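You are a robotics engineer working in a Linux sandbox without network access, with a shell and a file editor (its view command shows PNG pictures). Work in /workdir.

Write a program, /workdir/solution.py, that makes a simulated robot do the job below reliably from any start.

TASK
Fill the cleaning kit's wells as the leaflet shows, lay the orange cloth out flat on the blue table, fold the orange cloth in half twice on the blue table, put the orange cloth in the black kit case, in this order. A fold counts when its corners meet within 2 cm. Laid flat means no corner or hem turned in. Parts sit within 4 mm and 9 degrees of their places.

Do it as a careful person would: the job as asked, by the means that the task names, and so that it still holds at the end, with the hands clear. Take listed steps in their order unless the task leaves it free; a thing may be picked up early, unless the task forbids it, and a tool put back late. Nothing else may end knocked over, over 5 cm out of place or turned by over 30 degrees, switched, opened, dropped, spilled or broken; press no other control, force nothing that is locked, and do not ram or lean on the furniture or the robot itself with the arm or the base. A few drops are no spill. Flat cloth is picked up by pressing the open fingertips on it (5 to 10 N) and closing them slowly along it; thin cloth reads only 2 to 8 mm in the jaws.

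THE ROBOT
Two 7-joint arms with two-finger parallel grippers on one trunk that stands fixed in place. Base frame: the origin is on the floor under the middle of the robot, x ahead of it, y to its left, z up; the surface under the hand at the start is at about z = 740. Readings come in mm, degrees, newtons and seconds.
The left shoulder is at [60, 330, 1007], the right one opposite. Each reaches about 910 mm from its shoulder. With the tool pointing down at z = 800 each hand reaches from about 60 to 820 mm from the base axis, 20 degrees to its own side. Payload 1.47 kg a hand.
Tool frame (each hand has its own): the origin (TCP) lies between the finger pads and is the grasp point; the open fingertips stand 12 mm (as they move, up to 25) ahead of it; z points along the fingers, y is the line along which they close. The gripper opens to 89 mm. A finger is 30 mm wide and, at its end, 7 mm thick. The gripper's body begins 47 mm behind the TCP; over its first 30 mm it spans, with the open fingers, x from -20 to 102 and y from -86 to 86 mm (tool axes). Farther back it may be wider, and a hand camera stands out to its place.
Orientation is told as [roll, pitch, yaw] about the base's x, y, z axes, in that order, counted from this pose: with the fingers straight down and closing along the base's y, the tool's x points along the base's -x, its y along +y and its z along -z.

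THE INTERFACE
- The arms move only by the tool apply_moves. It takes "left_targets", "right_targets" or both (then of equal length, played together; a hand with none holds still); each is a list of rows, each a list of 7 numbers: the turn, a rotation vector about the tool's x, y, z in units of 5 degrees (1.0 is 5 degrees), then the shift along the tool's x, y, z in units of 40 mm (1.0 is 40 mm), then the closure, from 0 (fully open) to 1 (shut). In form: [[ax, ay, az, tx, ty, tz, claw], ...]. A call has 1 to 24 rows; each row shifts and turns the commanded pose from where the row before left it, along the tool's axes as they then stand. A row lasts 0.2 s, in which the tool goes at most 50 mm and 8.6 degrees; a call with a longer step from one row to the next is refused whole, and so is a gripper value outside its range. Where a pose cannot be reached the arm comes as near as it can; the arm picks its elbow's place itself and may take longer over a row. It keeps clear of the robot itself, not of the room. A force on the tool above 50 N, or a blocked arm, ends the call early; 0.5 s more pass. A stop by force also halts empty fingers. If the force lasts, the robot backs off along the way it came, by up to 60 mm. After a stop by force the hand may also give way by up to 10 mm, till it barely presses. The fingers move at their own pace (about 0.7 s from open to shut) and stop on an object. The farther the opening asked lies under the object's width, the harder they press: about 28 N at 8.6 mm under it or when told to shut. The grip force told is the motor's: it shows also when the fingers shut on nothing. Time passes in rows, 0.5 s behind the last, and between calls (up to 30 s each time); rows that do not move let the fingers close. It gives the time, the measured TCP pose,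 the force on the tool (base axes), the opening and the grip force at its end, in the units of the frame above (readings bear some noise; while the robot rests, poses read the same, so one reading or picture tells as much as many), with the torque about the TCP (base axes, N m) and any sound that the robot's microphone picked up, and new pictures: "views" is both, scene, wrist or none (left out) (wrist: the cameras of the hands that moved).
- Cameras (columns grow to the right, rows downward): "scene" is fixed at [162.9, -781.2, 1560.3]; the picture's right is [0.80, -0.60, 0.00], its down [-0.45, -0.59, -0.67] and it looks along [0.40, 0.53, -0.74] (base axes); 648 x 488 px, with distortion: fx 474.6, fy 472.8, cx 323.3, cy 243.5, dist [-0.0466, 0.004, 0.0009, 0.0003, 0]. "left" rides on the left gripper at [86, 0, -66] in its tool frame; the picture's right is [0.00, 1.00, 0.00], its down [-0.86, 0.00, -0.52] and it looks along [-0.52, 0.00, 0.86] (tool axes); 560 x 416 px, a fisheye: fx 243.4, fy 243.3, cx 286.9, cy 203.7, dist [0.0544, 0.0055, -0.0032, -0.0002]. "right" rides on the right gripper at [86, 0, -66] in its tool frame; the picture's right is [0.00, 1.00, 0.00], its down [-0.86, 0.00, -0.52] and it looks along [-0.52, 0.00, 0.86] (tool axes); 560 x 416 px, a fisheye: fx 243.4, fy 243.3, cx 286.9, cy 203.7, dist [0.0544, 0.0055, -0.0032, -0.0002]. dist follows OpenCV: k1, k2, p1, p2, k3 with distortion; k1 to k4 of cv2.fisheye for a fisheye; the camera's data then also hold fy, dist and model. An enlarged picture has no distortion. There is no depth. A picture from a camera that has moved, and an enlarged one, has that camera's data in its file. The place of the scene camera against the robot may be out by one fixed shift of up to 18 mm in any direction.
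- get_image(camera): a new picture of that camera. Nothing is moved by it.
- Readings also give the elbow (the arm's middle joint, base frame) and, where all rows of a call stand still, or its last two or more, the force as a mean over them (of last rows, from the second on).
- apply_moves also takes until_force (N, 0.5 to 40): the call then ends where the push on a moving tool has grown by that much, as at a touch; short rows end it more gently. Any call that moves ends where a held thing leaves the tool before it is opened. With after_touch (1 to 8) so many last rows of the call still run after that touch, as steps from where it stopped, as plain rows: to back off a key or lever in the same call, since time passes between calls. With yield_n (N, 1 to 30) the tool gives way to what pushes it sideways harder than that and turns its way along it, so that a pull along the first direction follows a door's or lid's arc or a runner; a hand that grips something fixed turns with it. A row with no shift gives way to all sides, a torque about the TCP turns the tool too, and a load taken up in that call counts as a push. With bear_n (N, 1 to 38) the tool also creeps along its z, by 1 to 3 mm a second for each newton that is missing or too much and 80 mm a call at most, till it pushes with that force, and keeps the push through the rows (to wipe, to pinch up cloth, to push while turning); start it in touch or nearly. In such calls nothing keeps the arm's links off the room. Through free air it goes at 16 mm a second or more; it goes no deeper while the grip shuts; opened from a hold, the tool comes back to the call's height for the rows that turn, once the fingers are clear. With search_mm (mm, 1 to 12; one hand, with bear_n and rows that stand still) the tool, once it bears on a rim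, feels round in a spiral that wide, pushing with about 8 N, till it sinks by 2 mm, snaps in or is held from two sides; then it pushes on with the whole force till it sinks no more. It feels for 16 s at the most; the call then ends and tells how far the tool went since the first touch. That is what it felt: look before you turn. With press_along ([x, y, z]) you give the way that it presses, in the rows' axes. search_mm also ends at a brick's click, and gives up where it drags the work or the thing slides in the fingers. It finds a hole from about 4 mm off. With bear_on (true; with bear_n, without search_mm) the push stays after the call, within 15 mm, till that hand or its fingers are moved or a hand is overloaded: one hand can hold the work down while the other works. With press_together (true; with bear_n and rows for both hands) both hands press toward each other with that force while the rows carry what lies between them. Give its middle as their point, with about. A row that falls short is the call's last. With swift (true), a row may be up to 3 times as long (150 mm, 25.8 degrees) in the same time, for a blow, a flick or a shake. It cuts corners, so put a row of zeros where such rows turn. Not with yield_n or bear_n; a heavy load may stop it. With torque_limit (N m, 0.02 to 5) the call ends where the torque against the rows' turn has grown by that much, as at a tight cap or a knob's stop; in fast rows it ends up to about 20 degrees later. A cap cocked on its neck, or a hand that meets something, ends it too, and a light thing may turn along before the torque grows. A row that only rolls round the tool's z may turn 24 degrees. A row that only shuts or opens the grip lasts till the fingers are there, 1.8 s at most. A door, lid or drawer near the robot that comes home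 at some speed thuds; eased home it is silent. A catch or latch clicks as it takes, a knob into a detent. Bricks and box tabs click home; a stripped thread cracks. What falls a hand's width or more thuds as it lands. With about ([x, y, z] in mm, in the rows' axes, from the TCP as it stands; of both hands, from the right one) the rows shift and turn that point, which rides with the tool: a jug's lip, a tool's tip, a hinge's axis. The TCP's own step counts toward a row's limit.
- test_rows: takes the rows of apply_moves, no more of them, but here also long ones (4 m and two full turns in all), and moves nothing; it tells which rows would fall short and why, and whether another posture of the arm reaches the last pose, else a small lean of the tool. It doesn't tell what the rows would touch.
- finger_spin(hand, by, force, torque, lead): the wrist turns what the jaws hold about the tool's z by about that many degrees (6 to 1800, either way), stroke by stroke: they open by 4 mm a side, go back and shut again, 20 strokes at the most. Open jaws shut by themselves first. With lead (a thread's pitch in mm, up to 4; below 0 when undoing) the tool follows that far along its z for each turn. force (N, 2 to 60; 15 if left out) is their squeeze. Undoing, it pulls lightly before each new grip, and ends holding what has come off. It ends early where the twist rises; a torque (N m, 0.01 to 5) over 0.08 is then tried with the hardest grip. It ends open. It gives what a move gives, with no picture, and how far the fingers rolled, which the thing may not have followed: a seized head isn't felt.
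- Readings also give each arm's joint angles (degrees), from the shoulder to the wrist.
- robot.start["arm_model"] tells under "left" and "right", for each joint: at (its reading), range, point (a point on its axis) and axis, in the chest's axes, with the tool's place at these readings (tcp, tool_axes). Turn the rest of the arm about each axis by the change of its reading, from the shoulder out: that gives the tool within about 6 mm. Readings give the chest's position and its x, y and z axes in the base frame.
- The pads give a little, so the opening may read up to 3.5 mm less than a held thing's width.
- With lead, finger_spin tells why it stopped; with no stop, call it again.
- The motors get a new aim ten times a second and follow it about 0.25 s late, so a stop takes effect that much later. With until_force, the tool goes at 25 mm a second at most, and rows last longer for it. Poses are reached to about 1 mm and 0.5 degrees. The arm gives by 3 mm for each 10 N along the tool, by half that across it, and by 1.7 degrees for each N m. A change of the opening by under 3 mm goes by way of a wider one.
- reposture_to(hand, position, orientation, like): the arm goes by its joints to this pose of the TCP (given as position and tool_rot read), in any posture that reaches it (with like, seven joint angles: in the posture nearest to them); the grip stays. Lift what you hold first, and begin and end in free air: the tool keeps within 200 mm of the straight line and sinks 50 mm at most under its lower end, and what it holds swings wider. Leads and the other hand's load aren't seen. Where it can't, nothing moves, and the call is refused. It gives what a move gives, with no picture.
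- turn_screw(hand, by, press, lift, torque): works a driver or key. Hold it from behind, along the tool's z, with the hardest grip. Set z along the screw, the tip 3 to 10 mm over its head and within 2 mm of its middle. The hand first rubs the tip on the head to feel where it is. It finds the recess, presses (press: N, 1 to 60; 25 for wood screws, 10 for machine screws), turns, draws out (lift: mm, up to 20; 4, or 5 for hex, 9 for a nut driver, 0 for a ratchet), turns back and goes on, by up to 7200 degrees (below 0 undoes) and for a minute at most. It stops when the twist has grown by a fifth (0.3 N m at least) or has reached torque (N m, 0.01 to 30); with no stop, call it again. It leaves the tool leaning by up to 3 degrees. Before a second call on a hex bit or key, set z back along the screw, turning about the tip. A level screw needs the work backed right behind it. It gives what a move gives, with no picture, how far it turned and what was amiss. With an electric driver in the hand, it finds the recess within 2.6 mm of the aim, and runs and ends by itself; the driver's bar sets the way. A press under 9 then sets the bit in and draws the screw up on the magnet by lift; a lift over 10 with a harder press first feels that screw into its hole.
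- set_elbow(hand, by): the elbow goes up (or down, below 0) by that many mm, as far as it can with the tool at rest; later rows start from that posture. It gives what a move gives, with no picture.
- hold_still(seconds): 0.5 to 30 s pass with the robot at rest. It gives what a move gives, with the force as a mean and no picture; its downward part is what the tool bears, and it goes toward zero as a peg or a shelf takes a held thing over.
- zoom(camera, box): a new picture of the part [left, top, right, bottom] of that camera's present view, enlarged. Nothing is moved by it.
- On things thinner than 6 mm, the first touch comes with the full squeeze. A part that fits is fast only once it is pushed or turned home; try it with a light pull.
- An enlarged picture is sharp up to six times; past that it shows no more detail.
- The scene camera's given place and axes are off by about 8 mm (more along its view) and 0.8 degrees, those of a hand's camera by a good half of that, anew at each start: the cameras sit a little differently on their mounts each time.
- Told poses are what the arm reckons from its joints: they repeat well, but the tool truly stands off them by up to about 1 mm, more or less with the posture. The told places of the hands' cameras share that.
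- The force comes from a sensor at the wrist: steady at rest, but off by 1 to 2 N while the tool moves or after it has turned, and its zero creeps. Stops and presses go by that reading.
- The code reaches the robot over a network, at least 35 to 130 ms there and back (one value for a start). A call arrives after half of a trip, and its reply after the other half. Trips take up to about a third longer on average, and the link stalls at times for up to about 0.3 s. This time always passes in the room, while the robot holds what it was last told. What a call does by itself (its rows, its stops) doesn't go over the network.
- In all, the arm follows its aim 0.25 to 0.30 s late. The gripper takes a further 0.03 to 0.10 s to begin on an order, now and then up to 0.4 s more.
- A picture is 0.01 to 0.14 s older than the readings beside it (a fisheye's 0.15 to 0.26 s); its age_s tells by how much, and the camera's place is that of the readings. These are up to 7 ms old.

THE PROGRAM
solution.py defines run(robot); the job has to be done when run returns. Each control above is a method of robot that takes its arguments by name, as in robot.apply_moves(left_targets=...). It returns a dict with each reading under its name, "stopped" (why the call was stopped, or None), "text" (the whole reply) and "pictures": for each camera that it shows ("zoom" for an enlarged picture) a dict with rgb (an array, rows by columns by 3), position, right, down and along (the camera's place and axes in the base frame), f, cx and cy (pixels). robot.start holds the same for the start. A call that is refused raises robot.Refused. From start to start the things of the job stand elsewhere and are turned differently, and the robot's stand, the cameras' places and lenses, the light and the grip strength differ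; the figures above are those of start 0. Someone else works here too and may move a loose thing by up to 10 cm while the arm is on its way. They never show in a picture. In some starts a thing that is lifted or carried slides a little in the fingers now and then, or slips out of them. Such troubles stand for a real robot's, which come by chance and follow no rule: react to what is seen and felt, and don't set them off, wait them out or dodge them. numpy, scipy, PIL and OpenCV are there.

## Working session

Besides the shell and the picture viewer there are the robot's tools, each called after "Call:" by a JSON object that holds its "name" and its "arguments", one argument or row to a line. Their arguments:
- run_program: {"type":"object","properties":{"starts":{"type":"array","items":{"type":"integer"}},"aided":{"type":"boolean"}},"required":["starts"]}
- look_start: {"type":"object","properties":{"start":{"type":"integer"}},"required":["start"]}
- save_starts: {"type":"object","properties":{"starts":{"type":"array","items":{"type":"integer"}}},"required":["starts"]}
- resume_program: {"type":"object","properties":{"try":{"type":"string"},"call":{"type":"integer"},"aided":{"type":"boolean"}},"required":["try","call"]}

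Start 0 reads:
clock: 0.0
left_position: [439.8, 143.4, 1012.8]
left_tool_rot: [0.0, 0.0, -0.1]
left_ft_force: [0.0, 0.0, 0.0]
left_torque: [0.0, 0.0, 0.0]
left_finger_gap: 88.9
left_grip_force: 0.1
left_joint angles: [40.1, -10.7, -12.9, 120.4, -2.5, 70.0, -151.8]
left_elbow: [64.9, 341.1, 1304.0]
right_position: [418.7, -197.8, 1073.2]
right_tool_rot: [0.0, 0.0, -0.2]
right_ft_force: [0.0, 0.0, 0.0]
right_torque: [0.0, 0.0, 0.0]
right_finger_gap: 88.9
right_grip_force: 0.0
right_joint angles: [80.8, -30.4, -46.4, 117.4, -21.6, 85.0, -139.2]
right_elbow: [78.9, -452.0, 1278.0]
chest position: [-0.0, -0.0, 1006.9]
chest axes: [[1.0, -0.0004, 0.0], [0.0004, 1.0, 0.0], [0.0, 0.0, 1.0]]
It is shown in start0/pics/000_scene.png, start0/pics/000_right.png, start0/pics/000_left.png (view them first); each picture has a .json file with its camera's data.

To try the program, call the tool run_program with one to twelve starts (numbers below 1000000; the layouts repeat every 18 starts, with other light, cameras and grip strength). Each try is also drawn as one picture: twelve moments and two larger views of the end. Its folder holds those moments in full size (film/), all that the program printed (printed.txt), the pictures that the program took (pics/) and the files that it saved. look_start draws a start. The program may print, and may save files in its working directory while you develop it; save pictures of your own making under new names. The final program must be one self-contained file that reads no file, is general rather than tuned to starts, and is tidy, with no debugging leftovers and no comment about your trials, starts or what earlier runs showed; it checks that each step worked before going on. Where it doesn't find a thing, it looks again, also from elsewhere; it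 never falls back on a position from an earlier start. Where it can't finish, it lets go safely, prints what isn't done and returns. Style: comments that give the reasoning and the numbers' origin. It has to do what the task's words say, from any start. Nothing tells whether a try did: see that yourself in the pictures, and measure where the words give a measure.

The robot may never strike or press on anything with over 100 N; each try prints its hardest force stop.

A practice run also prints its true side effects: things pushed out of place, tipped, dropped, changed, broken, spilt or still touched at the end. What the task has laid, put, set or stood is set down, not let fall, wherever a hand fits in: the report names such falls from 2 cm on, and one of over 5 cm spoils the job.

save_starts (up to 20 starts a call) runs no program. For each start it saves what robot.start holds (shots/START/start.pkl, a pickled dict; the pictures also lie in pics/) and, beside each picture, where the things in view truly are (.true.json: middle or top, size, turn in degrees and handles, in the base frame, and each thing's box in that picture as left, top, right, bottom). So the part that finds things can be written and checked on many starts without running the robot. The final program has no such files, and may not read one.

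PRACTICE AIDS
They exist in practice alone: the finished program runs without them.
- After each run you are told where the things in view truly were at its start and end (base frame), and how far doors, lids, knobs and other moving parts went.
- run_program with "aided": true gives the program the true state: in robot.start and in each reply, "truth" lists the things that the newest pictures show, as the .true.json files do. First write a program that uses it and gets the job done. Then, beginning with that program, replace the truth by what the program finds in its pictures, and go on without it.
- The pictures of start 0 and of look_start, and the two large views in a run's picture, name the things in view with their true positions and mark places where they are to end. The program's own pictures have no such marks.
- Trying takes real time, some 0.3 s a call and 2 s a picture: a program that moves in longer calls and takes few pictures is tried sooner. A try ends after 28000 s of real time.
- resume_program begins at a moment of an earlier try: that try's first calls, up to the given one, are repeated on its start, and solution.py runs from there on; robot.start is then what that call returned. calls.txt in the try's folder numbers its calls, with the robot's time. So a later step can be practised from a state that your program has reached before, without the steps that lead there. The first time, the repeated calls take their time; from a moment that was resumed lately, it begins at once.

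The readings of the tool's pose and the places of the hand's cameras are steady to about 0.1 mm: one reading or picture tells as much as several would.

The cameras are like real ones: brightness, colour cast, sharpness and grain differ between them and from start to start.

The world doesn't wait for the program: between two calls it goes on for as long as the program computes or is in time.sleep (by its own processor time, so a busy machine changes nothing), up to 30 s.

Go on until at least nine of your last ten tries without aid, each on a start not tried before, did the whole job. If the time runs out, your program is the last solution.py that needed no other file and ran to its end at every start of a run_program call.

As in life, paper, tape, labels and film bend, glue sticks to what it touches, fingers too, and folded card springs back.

```bash
cd /workdir; ls -laR . | head -50; cat start0/pics/*.json; nproc; free -g; python3 -c "import cv2, scipy, numpy; print(cv2.__version__, scipy.__version__, numpy.__version__)"
```

```text
.:
total 16
drwxr-xr-x  4 agent agent 4096 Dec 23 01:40 .
drwxr-xr-x 22 root  root  4096 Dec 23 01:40 ..
drwxr-xr-x  2 agent agent 4096 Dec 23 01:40 pics
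drwxr-xr-x  3 agent agent 4096 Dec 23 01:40 start0

./pics:
total 8
drwxr-xr-x 2 agent agent 4096 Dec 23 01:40 .
drwxr-xr-x 4 agent agent 4096 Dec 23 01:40 ..

./start0:
total 12
drwxr-xr-x 3 agent agent 4096 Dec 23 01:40 .
drwxr-xr-x 4 agent agent 4096 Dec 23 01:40 ..
drwxr-xr-x 2 agent agent 4096 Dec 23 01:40 pics

./start0/pics:
total 1084
drwxr-xr-x 2 agent agent   4096 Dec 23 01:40 .
drwxr-xr-x 3 agent agent   4096 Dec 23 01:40 ..
-rw-r--r-- 1 agent agent    272 Jan  1  1970 000_left.json
-rw-r--r-- 1 agent agent 305537 Jan  1  1970 000_left.png
-rw-r--r-- 1 agent agent    272 Jan  1  1970 000_right.json
-rw-r--r-- 1 agent agent 319781 Jan  1  1970 000_right.png
-rw-r--r-- 1 agent agent    274 Jan  1  1970 000_scene.json
-rw-r--r-- 1 agent agent 456057 Jan  1  1970 000_scene.png
{"position": [353.2, 144.0, 1078.7], "right": [0.0012, 1.0, -0.0002], "down": [0.8562, -0.0009, 0.5167], "along": [0.5167, -0.0008, -0.8562], "f": 243.4, "cx": 286.9, "cy": 203.7, "fy": 243.3, "dist": [0.0544, 0.0055, -0.0032, -0.0002], "model": "fisheye", "age_s": 0.227}{"position": [331.9, -197.9, 1139.1], "right": [0.0022, 1.0, -0.0009], "down": [0.8561, -0.0014, 0.5168], "along": [0.5168, -0.002, -0.8561], "f": 243.4, "cx": 286.9, "cy": 203.7, "fy": 243.3, "dist": [0.0544, 0.0055, -0.0032, -0.0002], "model": "fisheye", "age_s": 0.202}{"position": [162.9, -781.2, 1560.3], "right": [0.7977, -0.6031, 0.0], "down": [-0.4485, -0.5932, -0.6686], "along": [0.4032, 0.5333, -0.7436], "f": 474.6, "cx": 323.3, "cy": 243.5, "fy": 472.8, "dist": [-0.0466, 0.004, 0.0009, 0.0003, 0], "model": "radial", "age_s": 0.065}2
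               total        used        free      shared  buff/cache   available
Mem:               3           0           3           0           0           3
Swap:              0           0           0
4.12.0 1.16.1 2.3.5
```

View /workdir/start0/pics/000_scene.png

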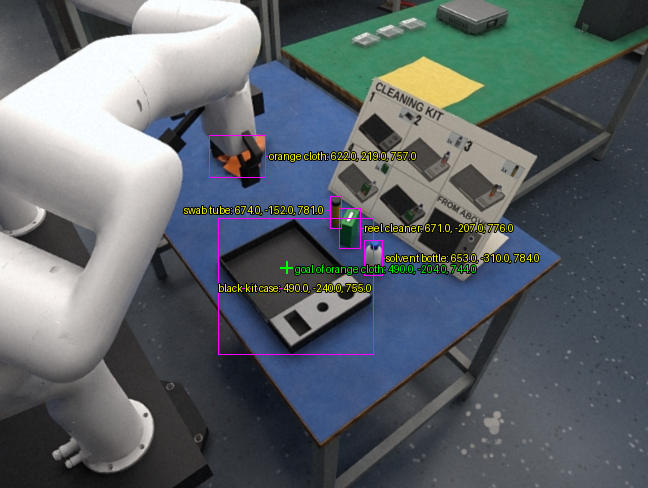

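View /workdir/start0/pics/000_right.png

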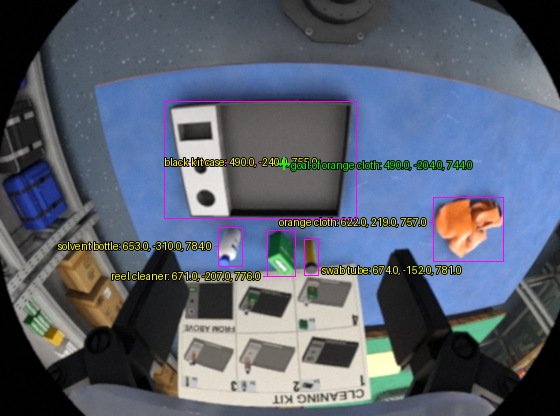

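View /workdir/start0/pics/000_left.png

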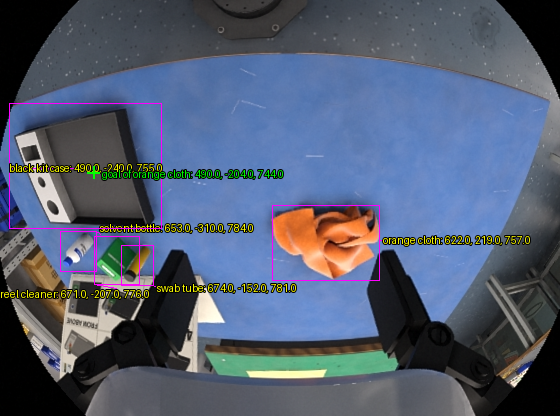

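Call:
{"name": "save_starts", "arguments": {
  "starts": [0,1,2,3,4,5,6,7,8,9,10,11,12,13,14,15,16,17]
}}

```text
shots/0: start.pkl, pics/000_scene.true.json, pics/000_right.true.json, pics/000_left.true.json
shots/1: start.pkl, pics/000_scene.true.json, pics/000_right.true.json, pics/000_left.true.json
shots/2: start.pkl, pics/000_scene.true.json, pics/000_right.true.json, pics/000_left.true.json
shots/3: start.pkl, pics/000_scene.true.json, pics/000_right.true.json, pics/000_left.true.json
shots/4: start.pkl, pics/000_scene.true.json, pics/000_right.true.json, pics/000_left.true.json
shots/5: start.pkl, pics/000_scene.true.json, pics/000_right.true.json, pics/000_left.true.json
shots/6: start.pkl, pics/000_scene.true.json, pics/000_right.true.json, pics/000_left.true.json
shots/7: start.pkl, pics/000_scene.true.json, pics/000_right.true.json, pics/000_left.true.json
shots/8: start.pkl, pics/000_scene.true.json, pics/000_right.true.json, pics/000_left.true.json
shots/9: start.pkl, pics/000_scene.true.json, pics/000_right.true.json, pics/000_left.true.json
shots/10: start.pkl, pics/000_scene.true.json, pics/000_right.true.json, pics/000_left.true.json
shots/11: start.pkl, pics/000_scene.true.json, pics/000_right.true.json, pics/000_left.true.json
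shots/12: start.pkl, pics/000_scene.true.json, pics/000_right.true.json, pics/000_left.true.json
shots/13: start.pkl, pics/000_scene.true.json, pics/000_right.true.json, pics/000_left.true.json
shots/14: start.pkl, pics/000_scene.true.json, pics/000_right.true.json, pics/000_left.true.json
shots/15: start.pkl, pics/000_scene.true.json, pics/000_right.true.json, pics/000_left.true.json
shots/16: start.pkl, pics/000_scene.true.json, pics/000_right.true.json, pics/000_left.true.json
shots/17: start.pkl, pics/000_scene.true.json, pics/000_right.true.json, pics/000_left.true.json
```

```bash
cd /workdir; ls shots/0 shots/0/pics; cat shots/0/pics/000_scene.true.json; echo; python3 -c "
import pickle
d=pickle.load(open('shots/0/start.pkl','rb'))
for k,v in d.items():
    if k=='pictures':
        for c,p in v.items(): print(c,{a:(b if a!='rgb' else b.shape) for a,b in p.items()})
    else: print(k,':',v)
"
python3 -c "
from PIL import Image
for cam in ['scene','left','right']:
  for part in range(2):
    ims=[Image.open(f'shots/{i}/pics/000_{cam}.png') for i in range(part*9,part*9+9)]
    w,h=ims[0].size
    M=Image.new('RGB',(w*3,h*3))
    for i,im in enumerate(ims): M.paste(im,((i%3)*w,(i//3)*h))
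    M.save(f'pics/m_{cam}_{part}.png')
"
```

```text
shots/0:
pics
start.pkl

shots/0/pics:
000_left.json
000_left.png
000_left.true.json
000_right.json
000_right.png
000_right.true.json
000_scene.json
000_scene.png
000_scene.true.json
{"time_s": 0.0, "things": [{"name": "solvent bottle", "centre": [653.0, -310.0, 784.0], "size": [34.0, 34.0, 87.0], "yaw": 165.0, "tilt": 0, "foot_top_z": [740.0, 827.0], "box": [364, 240, 382, 275]}, {"name": "swab tube", "centre": [674.0, -152.0, 781.0], "size": [23.0, 23.0, 82.0], "yaw": 86.0, "tilt": 0, "foot_top_z": [740.0, 822.0], "box": [330, 196, 341, 228]}, {"name": "reel cleaner", "centre": [671.0, -207.0, 776.0], "size": [56.0, 28.0, 72.0], "yaw": -148.0, "tilt": 0, "foot_top_z": [740.0, 812.0], "box": [339, 208, 360, 248]}, {"name": "orange cloth", "centre": [622.0, 219.0, 757.0], "corners": [[582.0, 122.0, 753.0], [704.0, 207.0, 754.0], [682.0, 321.0, 741.0], [572.0, 295.0, 746.0]], "top_z": 794.0, "own_corners": [[572.0, 295.0, 746.0], [615.0, 216.0, 741.0], [558.0, 186.0, 757.0], [682.0, 321.0, 741.0]], "lies_open": 0.26, "box": [209, 135, 265, 177]}, {"name": "blue table", "top": [680.0, 50.0, 740.0], "size": [1180.0, 680.0], "yaw": -90.0}, {"name": "black kit case", "top": [490.0, -204.0, 744.0], "size": [198.0, 194.0], "yaw": -90.0}, {"name": "black kit case", "centre": [490.0, -240.0, 755.0], "size": [280.0, 204.0, 30.0], "yaw": -90.0, "tilt": 0, "foot_top_z": [740.0, 770.0], "box": [218, 218, 373, 354]}]}
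stopped : None
text : clock: 0.0
left_position: [439.8, 143.4, 1012.8]
left_tool_rot: [0.0, 0.0, -0.1]
left_ft_force: [0.0, 0.0, 0.0]
left_torque: [0.0, 0.0, 0.0]
left_finger_gap: 88.9
left_grip_force: 0.1
left_joint angles: [40.1, -10.7, -12.9, 120.4, -2.5, 70.0, -151.8]
left_elbow: [64.9, 341.1, 1304.0]
right_position: [418.7, -197.8, 1073.2]
right_tool_rot: [0.0, 0.0, -0.2]
right_ft_force: [0.0, 0.0, 0.0]
right_torque: [0.0, 0.0, 0.0]
right_finger_gap: 88.9
right_grip_force: 0.0
right_joint angles: [80.8, -30.4, -46.4, 117.4, -21.6, 85.0, -139.2]
right_elbow: [78.9, -452.0, 1278.0]
chest position: [-0.0, -0.0, 1006.9]
chest axes: [[1.0, -0.0004, 0.0], [0.0004, 1.0, 0.0], [0.0, 0.0, 1.0]]
clock : 0.0
left_position : [439.8, 143.4, 1012.8]
left_tool_rot : [0.0, 0.0, -0.1]
left_ft_force : [0.0, 0.0, 0.0]
left_torque : [0.0, 0.0, 0.0]
left_finger_gap : 88.9
left_grip_force : 0.1
left_joint angles : [40.1, -10.7, -12.9, 120.4, -2.5, 70.0, -151.8]
left_elbow : [64.9, 341.1, 1304.0]
right_position : [418.7, -197.8, 1073.2]
right_tool_rot : [0.0, 0.0, -0.2]
right_ft_force : [0.0, 0.0, 0.0]
right_torque : [0.0, 0.0, 0.0]
right_finger_gap : 88.9
right_grip_force : 0.0
right_joint angles : [80.8, -30.4, -46.4, 117.4, -21.6, 85.0, -139.2]
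right_elbow : [78.9, -452.0, 1278.0]
chest position : [-0.0, -0.0, 1006.9]
chest axes : [[1.0, -0.0004, 0.0], [0.0004, 1.0, 0.0], [0.0, 0.0, 1.0]]
scene {'position': array([ 162.9, -781.2, 1560.3]), 'right': array([ 0.7977, -0.6031,  0.    ]), 'down': array([-0.4485, -0.5932, -0.6686]), 'along': array([ 0.4032,  0.5333, -0.7436]), 'f': 474.6, 'cx': 323.3, 'cy': 243.5, 'fy': 472.8, 'dist': array([-0.0466,  0.004 ,  0.0009,  0.0003,  0.    ]), 'model': 'radial', 'age_s': 0.065, 'rgb': (488, 648, 3)}
right {'position': array([ 331.9, -197.9, 1139.1]), 'right': array([ 2.2e-03,  1.0e+00, -9.0e-04]), 'down': array([ 0.8561, -0.0014,  0.5168]), 'along': array([ 0.5168, -0.002 , -0.8561]), 'f': 243.4, 'cx': 286.9, 'cy': 203.7, 'fy': 243.3, 'dist': array([ 0.0544,  0.0055, -0.0032, -0.0002]), 'model': 'fisheye', 'age_s': 0.202, 'rgb': (416, 560, 3)}
left {'position': array([ 353.2,  144. , 1078.7]), 'right': array([ 1.2e-03,  1.0e+00, -2.0e-04]), 'down': array([ 0.8562, -0.0009,  0.5167]), 'along': array([ 5.167e-01, -8.000e-04, -8.562e-01]), 'f': 243.4, 'cx': 286.9, 'cy': 203.7, 'fy': 243.3, 'dist': array([ 0.0544,  0.0055, -0.0032, -0.0002]), 'model': 'fisheye', 'age_s': 0.227, 'rgb': (416, 560, 3)}
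arm_model : {'left': {'at': [40.06, -10.67, -12.86, 120.44, -2.55, 70.0, -151.79], 'range': [[-175.0, 175.0], [-116.0, 118.0], [-175.0, 175.0], [-3.0, 181.0], [-175.0, 175.0], [-95.0, 178.0], [-175.0, 175.0]], 'point': [[60.0, 330.0, 0.0], [60.0, 330.0, 0.0], [18.5, 364.9, 287.9], [64.5, 341.5, 297.4], [372.9, 179.5, 252.9], [372.9, 179.5, 252.9], [439.8, 143.6, 155.9]], 'axis': [[0.0, 0.0, -1.0], [0.6435, 0.7654, 0.0], [0.1417, -0.1192, -0.9827], [0.46, 0.887, -0.0412], [-0.8275, 0.445, 0.3423], [0.4738, 0.8806, 0.0005], [0.0, -0.0006, 1.0]], 'slides': [False, False, False, False, False, False, False], 'tcp': [439.8, 143.6, 6.1], 'tool_axes': [[-1.0, 0.0013, 0.0], [0.0013, 1.0, 0.0006], [0.0, 0.0006, -1.0]]}, 'right': {'at': [80.85, -30.44, -46.42, 117.43, -21.62, 85.01, -139.22], 'range': [[-175.0, 175.0], [-116.0, 118.0], [-175.0, 175.0], [-3.0, 181.0], [-175.0, 175.0], [-95.0, 178.0], [-175.0, 175.0]], 'point': [[60.0, -330.0, 0.0], [60.0, -330.0, 0.0], [36.4, -476.6, 252.6], [78.9, -451.8, 270.9], [361.1, -247.1, 312.9], [361.1, -247.1, 312.9], [418.8, -197.6, 215.9]], 'axis': [[0.0, 0.0, 1.0], [-0.9873, 0.1591, 0.0], [-0.0806, -0.5002, 0.8621], [-0.5813, 0.7262, 0.367], [0.7558, 0.649, -0.0871], [-0.6515, 0.7587, -0.0001], [0.0, -0.0001, -1.0]], 'slides': [False, False, False, False, False, False, False], 'tcp': [418.8, -197.6, 66.1], 'tool_axes': [[-1.0, 0.0022, 0.0], [0.0022, 1.0, -0.0001], [0.0, -0.0001, -1.0]]}}
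```

View /workdir/pics/m_scene_0.png

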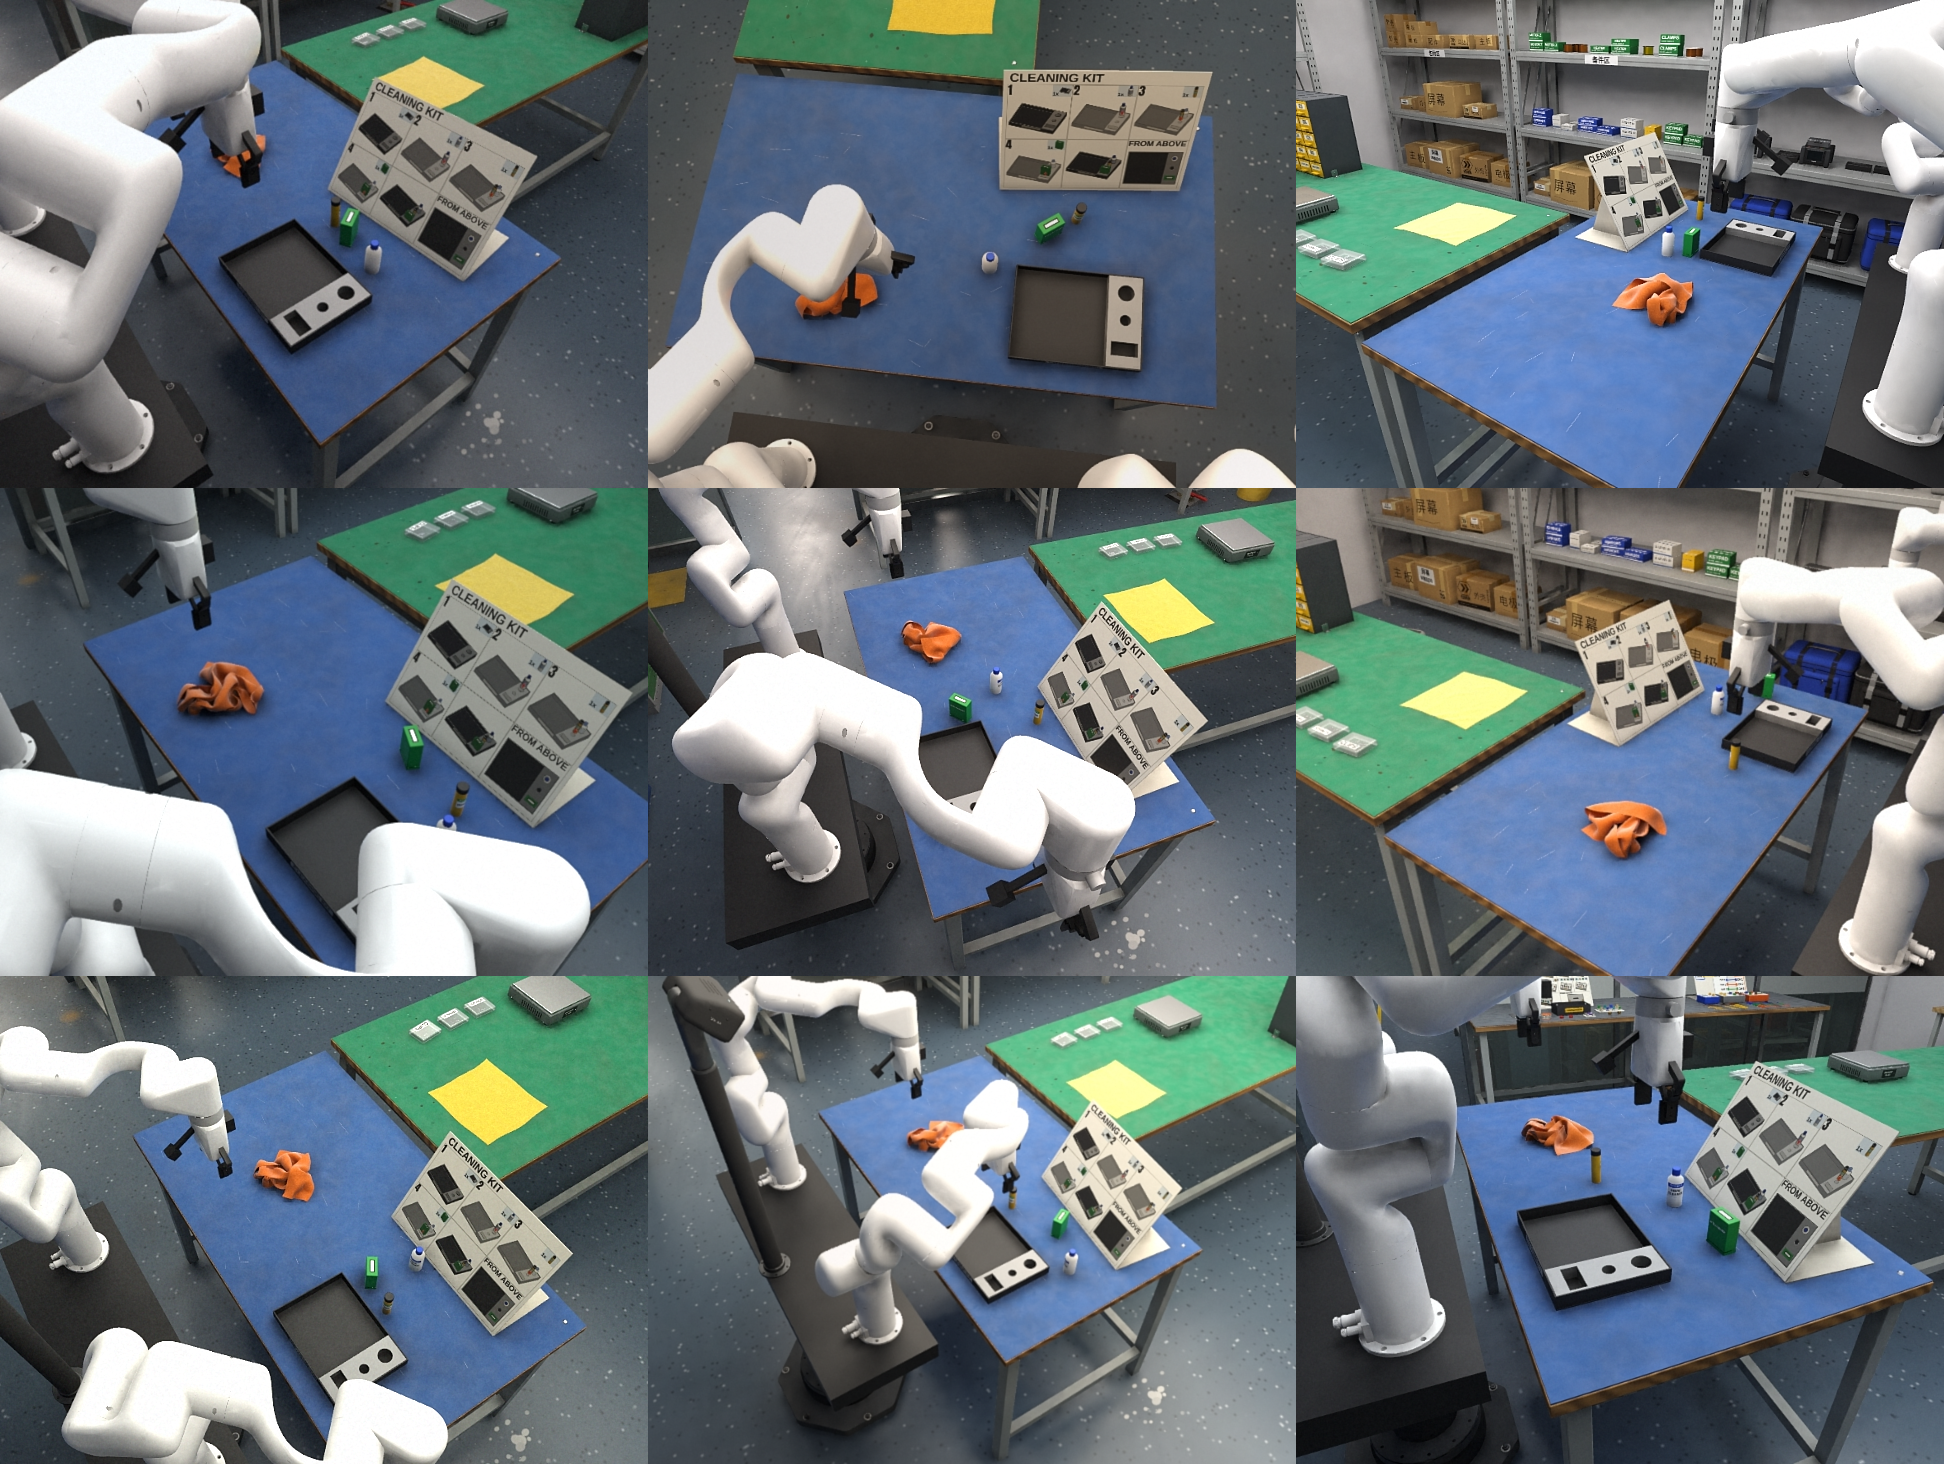

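View /workdir/pics/m_scene_1.png

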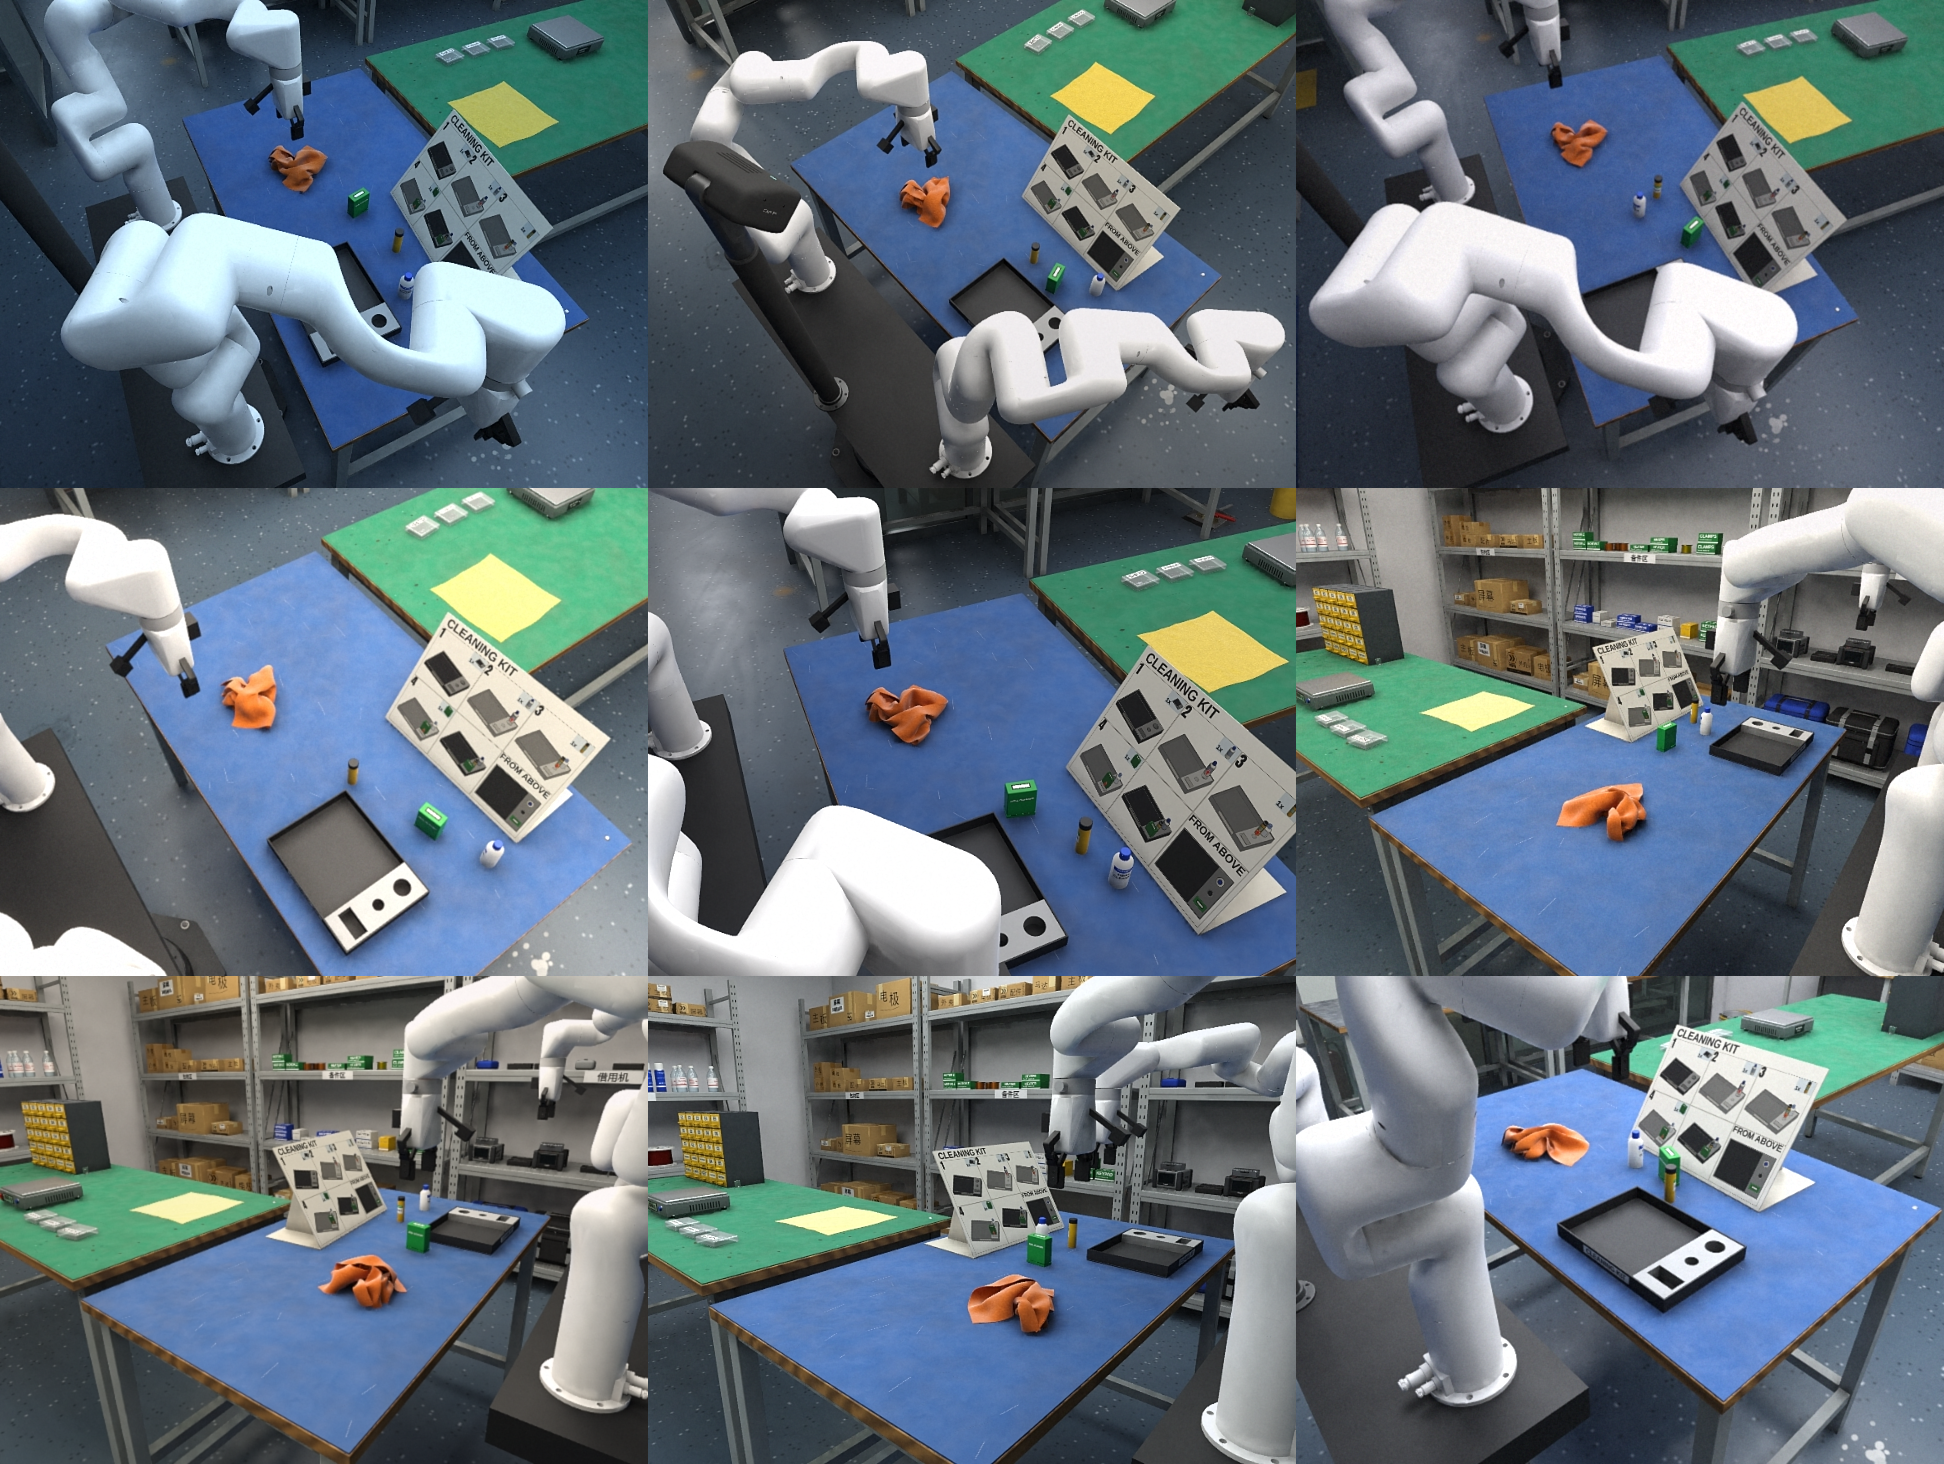

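```bash
cd /workdir; python3 -c "
import json,pickle
for i in range(18):
    T={}
    for cam in ['scene','left','right']:
        for t in json.load(open(f'shots/{i}/pics/000_{cam}.true.json'))['things']:
            T[t['name']+('_top' if 'top' in t else '')]=t
    d=pickle.load(open(f'shots/{i}/start.pkl','rb'))
    f=lambda v:[int(x) for x in v]
    print(i,'L',f(d['left_position']),f(d['left_tool_rot']),'R',f(d['right_position']),f(d['right_tool_rot']),'cam',f(d['pictures']['scene']['position']),d['pictures']['scene']['f'], 'sh',d['arm_model']['left']['point'][0],f(d['chest position']), d['pictures']['left']['f'],d['pictures']['left']['rgb'].shape)
    s='   '
    for k,t in T.items():
        s+=f\"{k[:6]} {f(t.get('centre',t.get('top')))} {t.get('yaw','')} {f(t['size']) if 'size' in t else t.get('lies_open')}; \"
    print(s)
    print('    ',f(d['left_joint angles']),f(d['right_joint angles']))
"
```

```text
0 L [439, 143, 1012] [0, 0, 0] R [418, -197, 1073] [0, 0, 0] cam [162, -781, 1560] 474.6 sh [60.0, 330.0, 0.0] [0, 0, 1006] 243.4 (416, 560, 3)
   solven [653, -310, 784] 165.0 [34, 34, 87]; swab t [674, -152, 781] 86.0 [23, 23, 82]; reel c [671, -207, 776] -148.0 [56, 28, 72]; orange [622, 219, 757]  0.26; blue t [680, 50, 740] -90.0 [1180, 680]; black  [490, -204, 744] -90.0 [198, 194]; black  [490, -240, 755] -90.0 [280, 204, 30]; 
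     [40, -10, -12, 120, -2, 70, -151] [80, -30, -46, 117, -21, 85, -139]
1 L [432, 164, 1041] [0, 0, 0] R [443, -675, 984] [0, 0, 0] cam [172, -52, 2050] 607.9 sh [60.0, 330.0, 0.0] [0, 0, 1007] 243.4 (416, 560, 3)
   solven [537, -41, 784] 46.0 [34, 34, 87]; swab t [670, -228, 781] -96.0 [23, 23, 82]; reel c [629, -166, 776] -54.0 [56, 28, 72]; orange [458, 291, 760]  0.26; blue t [630, 50, 740] -90.0 [1180, 680]; black  [440, -204, 744] -90.0 [198, 194]; 
     [39, -14, -14, 119, -3, 74, -152] [-38, 8, -3, 104, 0, 67, 137]
2 L [439, 234, 1033] [0, 0, 0] R [598, -231, 985] [0, 0, 0] cam [182, 1073, 1334] 465.1 sh [60.0, 330.0, 0.0] [0, 0, 1006] 243.4 (416, 560, 3)
   solven [680, -24, 784] 11.0 [34, 34, 87]; swab t [710, -333, 781] -45.0 [23, 23, 82]; reel c [627, -67, 776] 90.0 [56, 28, 72]; orange [570, 229, 762]  0.24; blue t [680, 100, 740] -90.0 [1180, 680]; black  [490, -154, 744] -90.0 [198, 194]; black  [490, -190, 755] -90.0 [280, 204, 30]; leafle [875, -181, 873] -91.0 [420, 193, 265]; 
     [72, -27, -47, 122, -20, 77, -147] [-49, 45, 85, 92, -45, 84, -140]
3 L [439, 145, 1053] [0, 0, 0] R [321, -633, 1050] [0, 0, 0] cam [82, -703, 1691] 607.9 sh [60.0, 330.0, 0.0] [0, 0, 1007] 243.4 (416, 560, 3)
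   solven [631, -355, 784] 75.0 [34, 34, 87]; swab t [706, -317, 781] -6.0 [23, 23, 82]; reel c [725, -165, 776] 62.0 [56, 28, 72]; orange [508, 220, 761]  0.28; blue t [680, 0, 740] -90.0 [1180, 680]; black  [490, -254, 744] -90.0 [198, 194]; 
     [40, -11, -13, 114, -2, 76, -151] [-10, -18, -32, 118, -10, 77, 140]
4 L [413, 207, 1086] [0, 0, 0] R [460, -657, 1055] [0, 0, 0] cam [280, -827, 1738] 457.1 sh [60.0, 330.0, 0.0] [0, 0, 1006] 243.4 (416, 560, 3)
   solven [627, 14, 784] 64.0 [34, 34, 87]; swab t [694, -134, 781] -88.0 [23, 23, 82]; reel c [501, -49, 776] -50.0 [56, 28, 72]; orange [490, 271, 760]  0.28; blue t [630, 50, 740] -90.0 [1180, 680]; black  [440, -204, 744] -90.0 [198, 194]; 
     [37, -20, -14, 117, -5, 82, -155] [-28, 7, -11, 93, 1, 79, 139]
5 L [439, 143, 1045] [0, 0, 0] R [342, -614, 1030] [0, 0, 0] cam [-1, 1197, 1651] 622.7 sh [60.0, 330.0, 0.0] [0, 0, 1007] 243.4 (416, 560, 3)
   solven [693, -269, 784] -67.0 [34, 34, 87]; swab t [524, -36, 781] 71.0 [23, 23, 82]; reel c [626, -447, 776] 17.0 [56, 28, 72]; orange [603, 328, 761]  0.22; blue t [680, 50, 740] -90.0 [1180, 680]; black  [490, -204, 744] -90.0 [198, 194]; 
     [40, -11, -13, 115, -2, 75, -151] [-54, -15, 7, 122, 2, 72, 132]
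6 L [423, 187, 1041] [0, 0, 0] R [350, -605, 1085] [0, 0, 0] cam [131, -709, 2163] 622.7 sh [60.0, 330.0, 0.0] [0, 0, 1007] 243.4 (416, 560, 3)
   solven [772, -178, 784] -80.0 [34, 34, 87]; swab t [632, -241, 781] -50.0 [23, 23, 82]; reel c [650, -147, 776] -125.0 [56, 28, 72]; orange [637, 254, 761]  0.26; blue t [680, 50, 740] -90.0 [1180, 680]; black  [490, -204, 744] -90.0 [198, 194]; 
     [39, -17, -15, 122, -4, 75, -154] [-53, -15, 8, 113, 2, 82, 134]
7 L [435, 156, 1060] [0, 0, 0] R [465, -264, 1019] [0, 0, 0] cam [-216, -1211, 2143] 622.7 sh [60.0, 330.0, 0.0] [0, 0, 1007] 243.4 (416, 560, 3)
   solven [596, -453, 784] -128.0 [34, 34, 87]; swab t [600, -164, 781] -80.0 [23, 23, 82]; reel c [660, -323, 776] -153.0 [56, 28, 72]; orange [560, 223, 760]  0.28; blue t [630, 0, 740] -90.0 [1180, 680]; black  [440, -254, 744] -90.0 [198, 194]; black  [440, -290, 755] -90.0 [280, 204, 30]; leafle [827, -327, 873] -97.0 [420, 193, 265]; 
     [40, -13, -13, 115, -3, 77, -152] [87, -35, -62, 120, -31, 80, -143]
8 L [409, 214, 1034] [0, 0, 0] R [517, -232, 1001] [0, 0, 0] cam [161, -969, 1302] 503.6 sh [60.0, 330.0, 0.0] [0, 0, 1007] 243.4 (416, 560, 3)
   solven [619, -145, 784] -22.0 [34, 34, 87]; swab t [497, 12, 781] 122.0 [23, 23, 82]; reel c [627, -321, 776] -85.0 [56, 28, 72]; orange [477, 284, 760]  0.3; blue t [580, 50, 740] -90.0 [1180, 680]; black  [390, -204, 744] -90.0 [198, 194]; black  [390, -240, 755] -90.0 [280, 204, 30]; leafle [783, -254, 873] -94.0 [420, 193, 265]; 
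     [37, -22, -16, 127, -6, 74, -155] [-74, 26, 98, 111, -27, 74, -146]
9 L [448, 250, 992] [0, 0, 0] R [402, -537, 1062] [0, 0, 0] cam [124, -657, 1738] 465.0 sh [60.0, 330.0, 0.0] [0, 0, 1007] 243.4 (416, 560, 3)
   solven [554, -192, 784] -25.0 [34, 34, 87]; swab t [607, -64, 781] 113.0 [23, 23, 82]; reel c [578, 102, 776] 12.0 [56, 28, 72]; orange [485, 337, 759]  0.27; blue t [580, 150, 740] -90.0 [1180, 680]; black  [390, -104, 744] -90.0 [198, 194]; 
     [73, -27, -53, 127, -23, 71, -148] [-48, -15, 15, 117, 4, 78, 145]
10 L [401, 229, 1090] [0, 0, 0] R [486, -620, 993] [0, 0, 0] cam [-152, -607, 2168] 577.4 sh [60.0, 330.0, 0.0] [0, 0, 1007] 243.4 (416, 560, 3)
   solven [618, -240, 784] 92.0 [34, 34, 87]; swab t [561, -54, 781] 76.0 [23, 23, 82]; reel c [547, -149, 776] -161.0 [56, 28, 72]; orange [464, 319, 763]  0.24; blue t [580, 150, 740] -90.0 [1180, 680]; black  [390, -104, 744] -90.0 [198, 194]; 
     [62, -30, -34, 119, -16, 86, -147] [-30, 8, -3, 102, 0, 69, 145]
11 L [393, 295, 1089] [0, 0, 0] R [402, -538, 1066] [0, 0, 0] cam [209, -657, 1767] 444.8 sh [60.0, 330.0, 0.0] [0, 0, 1006] 243.4 (416, 560, 3)
   solven [543, 54, 784] -87.0 [34, 34, 87]; swab t [616, 94, 781] -34.0 [23, 23, 82]; reel c [638, -83, 776] -155.0 [56, 28, 72]; orange [465, 390, 759]  0.26; blue t [580, 150, 740] -90.0 [1180, 680]; black  [407, -246, 744] 1.0 [198, 194]; black  [444, -245, 755] 1.0 [280, 204, 30]; 
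     [65, -40, -39, 121, -25, 91, -147] [-48, -15, 15, 116, 4, 79, 145]
12 L [433, 161, 1046] [0, 0, 0] R [343, -612, 1053] [0, 0, 0] cam [253, -562, 1853] 563.5 sh [60.0, 330.0, 0.0] [0, 0, 1006] 243.4 (416, 560, 3)
   solven [794, -396, 784] -179.0 [34, 34, 87]; swab t [676, -80, 781] 154.0 [23, 23, 82]; reel c [739, -269, 776] -77.0 [56, 28, 72]; orange [608, 244, 763]  0.21; blue t [730, 50, 740] -90.0 [1180, 680]; black  [540, -204, 744] -90.0 [198, 194]; 
     [69, -17, -38, 117, -11, 76, -145] [-53, -15, 7, 118, 2, 76, 133]
13 L [472, 137, 991] [0, 0, 0] R [324, -630, 1065] [0, 0, 0] cam [271, -834, 1671] 622.7 sh [60.0, 330.0, 0.0] [0, 0, 1006] 243.4 (416, 560, 3)
   solven [734, -360, 784] -19.0 [34, 34, 87]; swab t [709, -275, 781] -146.0 [23, 23, 82]; reel c [648, -148, 776] -14.0 [56, 28, 72]; orange [532, 209, 759]  0.27; blue t [680, 0, 740] -90.0 [1180, 680]; black  [490, -254, 744] -90.0 [198, 194]; 
     [23, -3, 1, 117, 0, 66, -155] [-10, -18, -32, 116, -9, 79, 140]
14 L [437, 152, 1026] [0, 0, 0] R [350, -605, 1069] [0, 0, 0] cam [71, 967, 1329] 459.2 sh [60.0, 330.0, 0.0] [0, 0, 1007] 243.4 (416, 560, 3)
   solven [670, -225, 784] 81.0 [34, 34, 87]; swab t [745, -282, 781] 89.0 [23, 23, 82]; reel c [709, -60, 776] 85.0 [56, 28, 72]; orange [613, 298, 757]  0.36; blue t [680, 50, 740] -90.0 [1180, 680]; black  [490, -204, 744] -90.0 [198, 194]; 
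     [39, -12, -13, 119, -3, 72, -152] [-53, -15, 8, 115, 2, 79, 134]
15 L [425, 182, 1008] [0, 0, 0] R [348, -608, 1060] [0, 0, 0] cam [42, 1019, 1219] 453.2 sh [60.0, 330.0, 0.0] [0, 0, 1006] 243.4 (416, 560, 3)
   solven [651, -373, 784] -66.0 [34, 34, 87]; swab t [660, -215, 781] 159.0 [23, 23, 82]; reel c [512, -27, 776] 172.0 [56, 28, 72]; orange [497, 243, 765]  0.22; blue t [630, 50, 740] -90.0 [1180, 680]; black  [440, -204, 744] -90.0 [198, 194]; 
     [38, -16, -14, 126, -4, 69, -154] [-53, -15, 8, 117, 2, 77, 134]
16 L [441, 140, 997] [0, 0, 0] R [543, -200, 987] [0, 0, 0] cam [-10, 960, 1144] 490.9 sh [60.0, 330.0, 0.0] [0, 0, 1007] 243.4 (416, 560, 3)
   solven [683, -159, 784] 16.0 [34, 34, 87]; swab t [627, -227, 781] 78.0 [23, 23, 82]; reel c [620, -50, 776] 174.0 [56, 28, 72]; orange [487, 211, 762]  0.27; blue t [630, 0, 740] -90.0 [1180, 680]; black  [440, -254, 744] -90.0 [198, 194]; black  [440, -290, 755] -90.0 [280, 204, 30]; leafle [850, -186, 873] -93.0 [420, 193, 265]; 
     [40, -9, -12, 122, -2, 67, -151] [-57, 38, 91, 104, -38, 79, -136]
17 L [419, 195, 1063] [0, 0, 0] R [422, -188, 1059] [0, 0, 0] cam [-85, -841, 1331] 529.2 sh [60.0, 330.0, 0.0] [0, 0, 1007] 243.4 (416, 560, 3)
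   solven [636, -43, 784] 52.0 [34, 34, 87]; swab t [583, -204, 781] 61.0 [23, 23, 82]; reel c [641, -145, 776] -114.0 [56, 28, 72]; orange [522, 184, 758]  0.34; blue t [630, 0, 740] -90.0 [1180, 680]; black  [440, -254, 744] -90.0 [198, 194]; black  [440, -290, 755] -90.0 [280, 204, 30]; leafle [791, -152, 873] -94.0 [420, 193, 265]; 
     [38, -19, -14, 119, -5, 79, -154] [82, -29, -48, 118, -21, 82, -138]
```

```bash
cd /workdir; mkdir -p dev; cat > solution.py <<'EOF'
import numpy as np, pickle, time, os, sys
def run(robot):
    print(os.getcwd(), os.listdir('.'), sys.version, os.cpu_count())
    print(robot.start.get('truth'))
    t=time.time()
    r=robot.zoom(camera='scene', box=[340,55,570,200])
    print(time.time()-t, r.keys(), r['text'])
    for c,p in r['pictures'].items(): print(c,{a:(b if a!='rgb' else b.shape) for a,b in p.items()})
    t=time.time()
    r=robot.zoom(camera='left', box=[280,60,480,260])
    print(time.time()-t, r.keys(), r['text'])
    for c,p in r['pictures'].items(): print(c,{a:(b if a!='rgb' else b.shape) for a,b in p.items()})
    print(r.get('truth'))
    t=time.time()
    r=robot.zoom(camera='left', box=[330,110,430,210])
    print(time.time()-t, r.keys(), r['text'])
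    for c,p in r['pictures'].items(): print(c,{a:(b if a!='rgb' else b.shape) for a,b in p.items()})
    t=time.time()
    r=robot.get_image(camera='left')
    print(time.time()-t, r.keys(), r['text'])
    t=time.time()
    r=robot.apply_moves(left_targets=[[0,0,0,0,0.2,0,1]]*10)
    print(time.time()-t, r.keys(), r['text'])
    print(r.get('truth'))
    t=time.time()
    r=robot.apply_moves(left_targets=[[0,0,0,0,0.0,0.2,1]]*10, views='both')
    print(time.time()-t, r.keys(), r['text'])
    t=time.time()
    r=robot.test_rows(left_targets=[[0,0,0,-5,0.0,0.2,1]]*4)
    print(time.time()-t, r)
    r=robot.test_rows(left_targets=[[0,0,0,-1,0.0,0.2,1]]*4)
    print(time.time()-t, r)
    print([a for a in dir(robot) if not a.startswith('_')])
EOF
```

```text
(no output)
```

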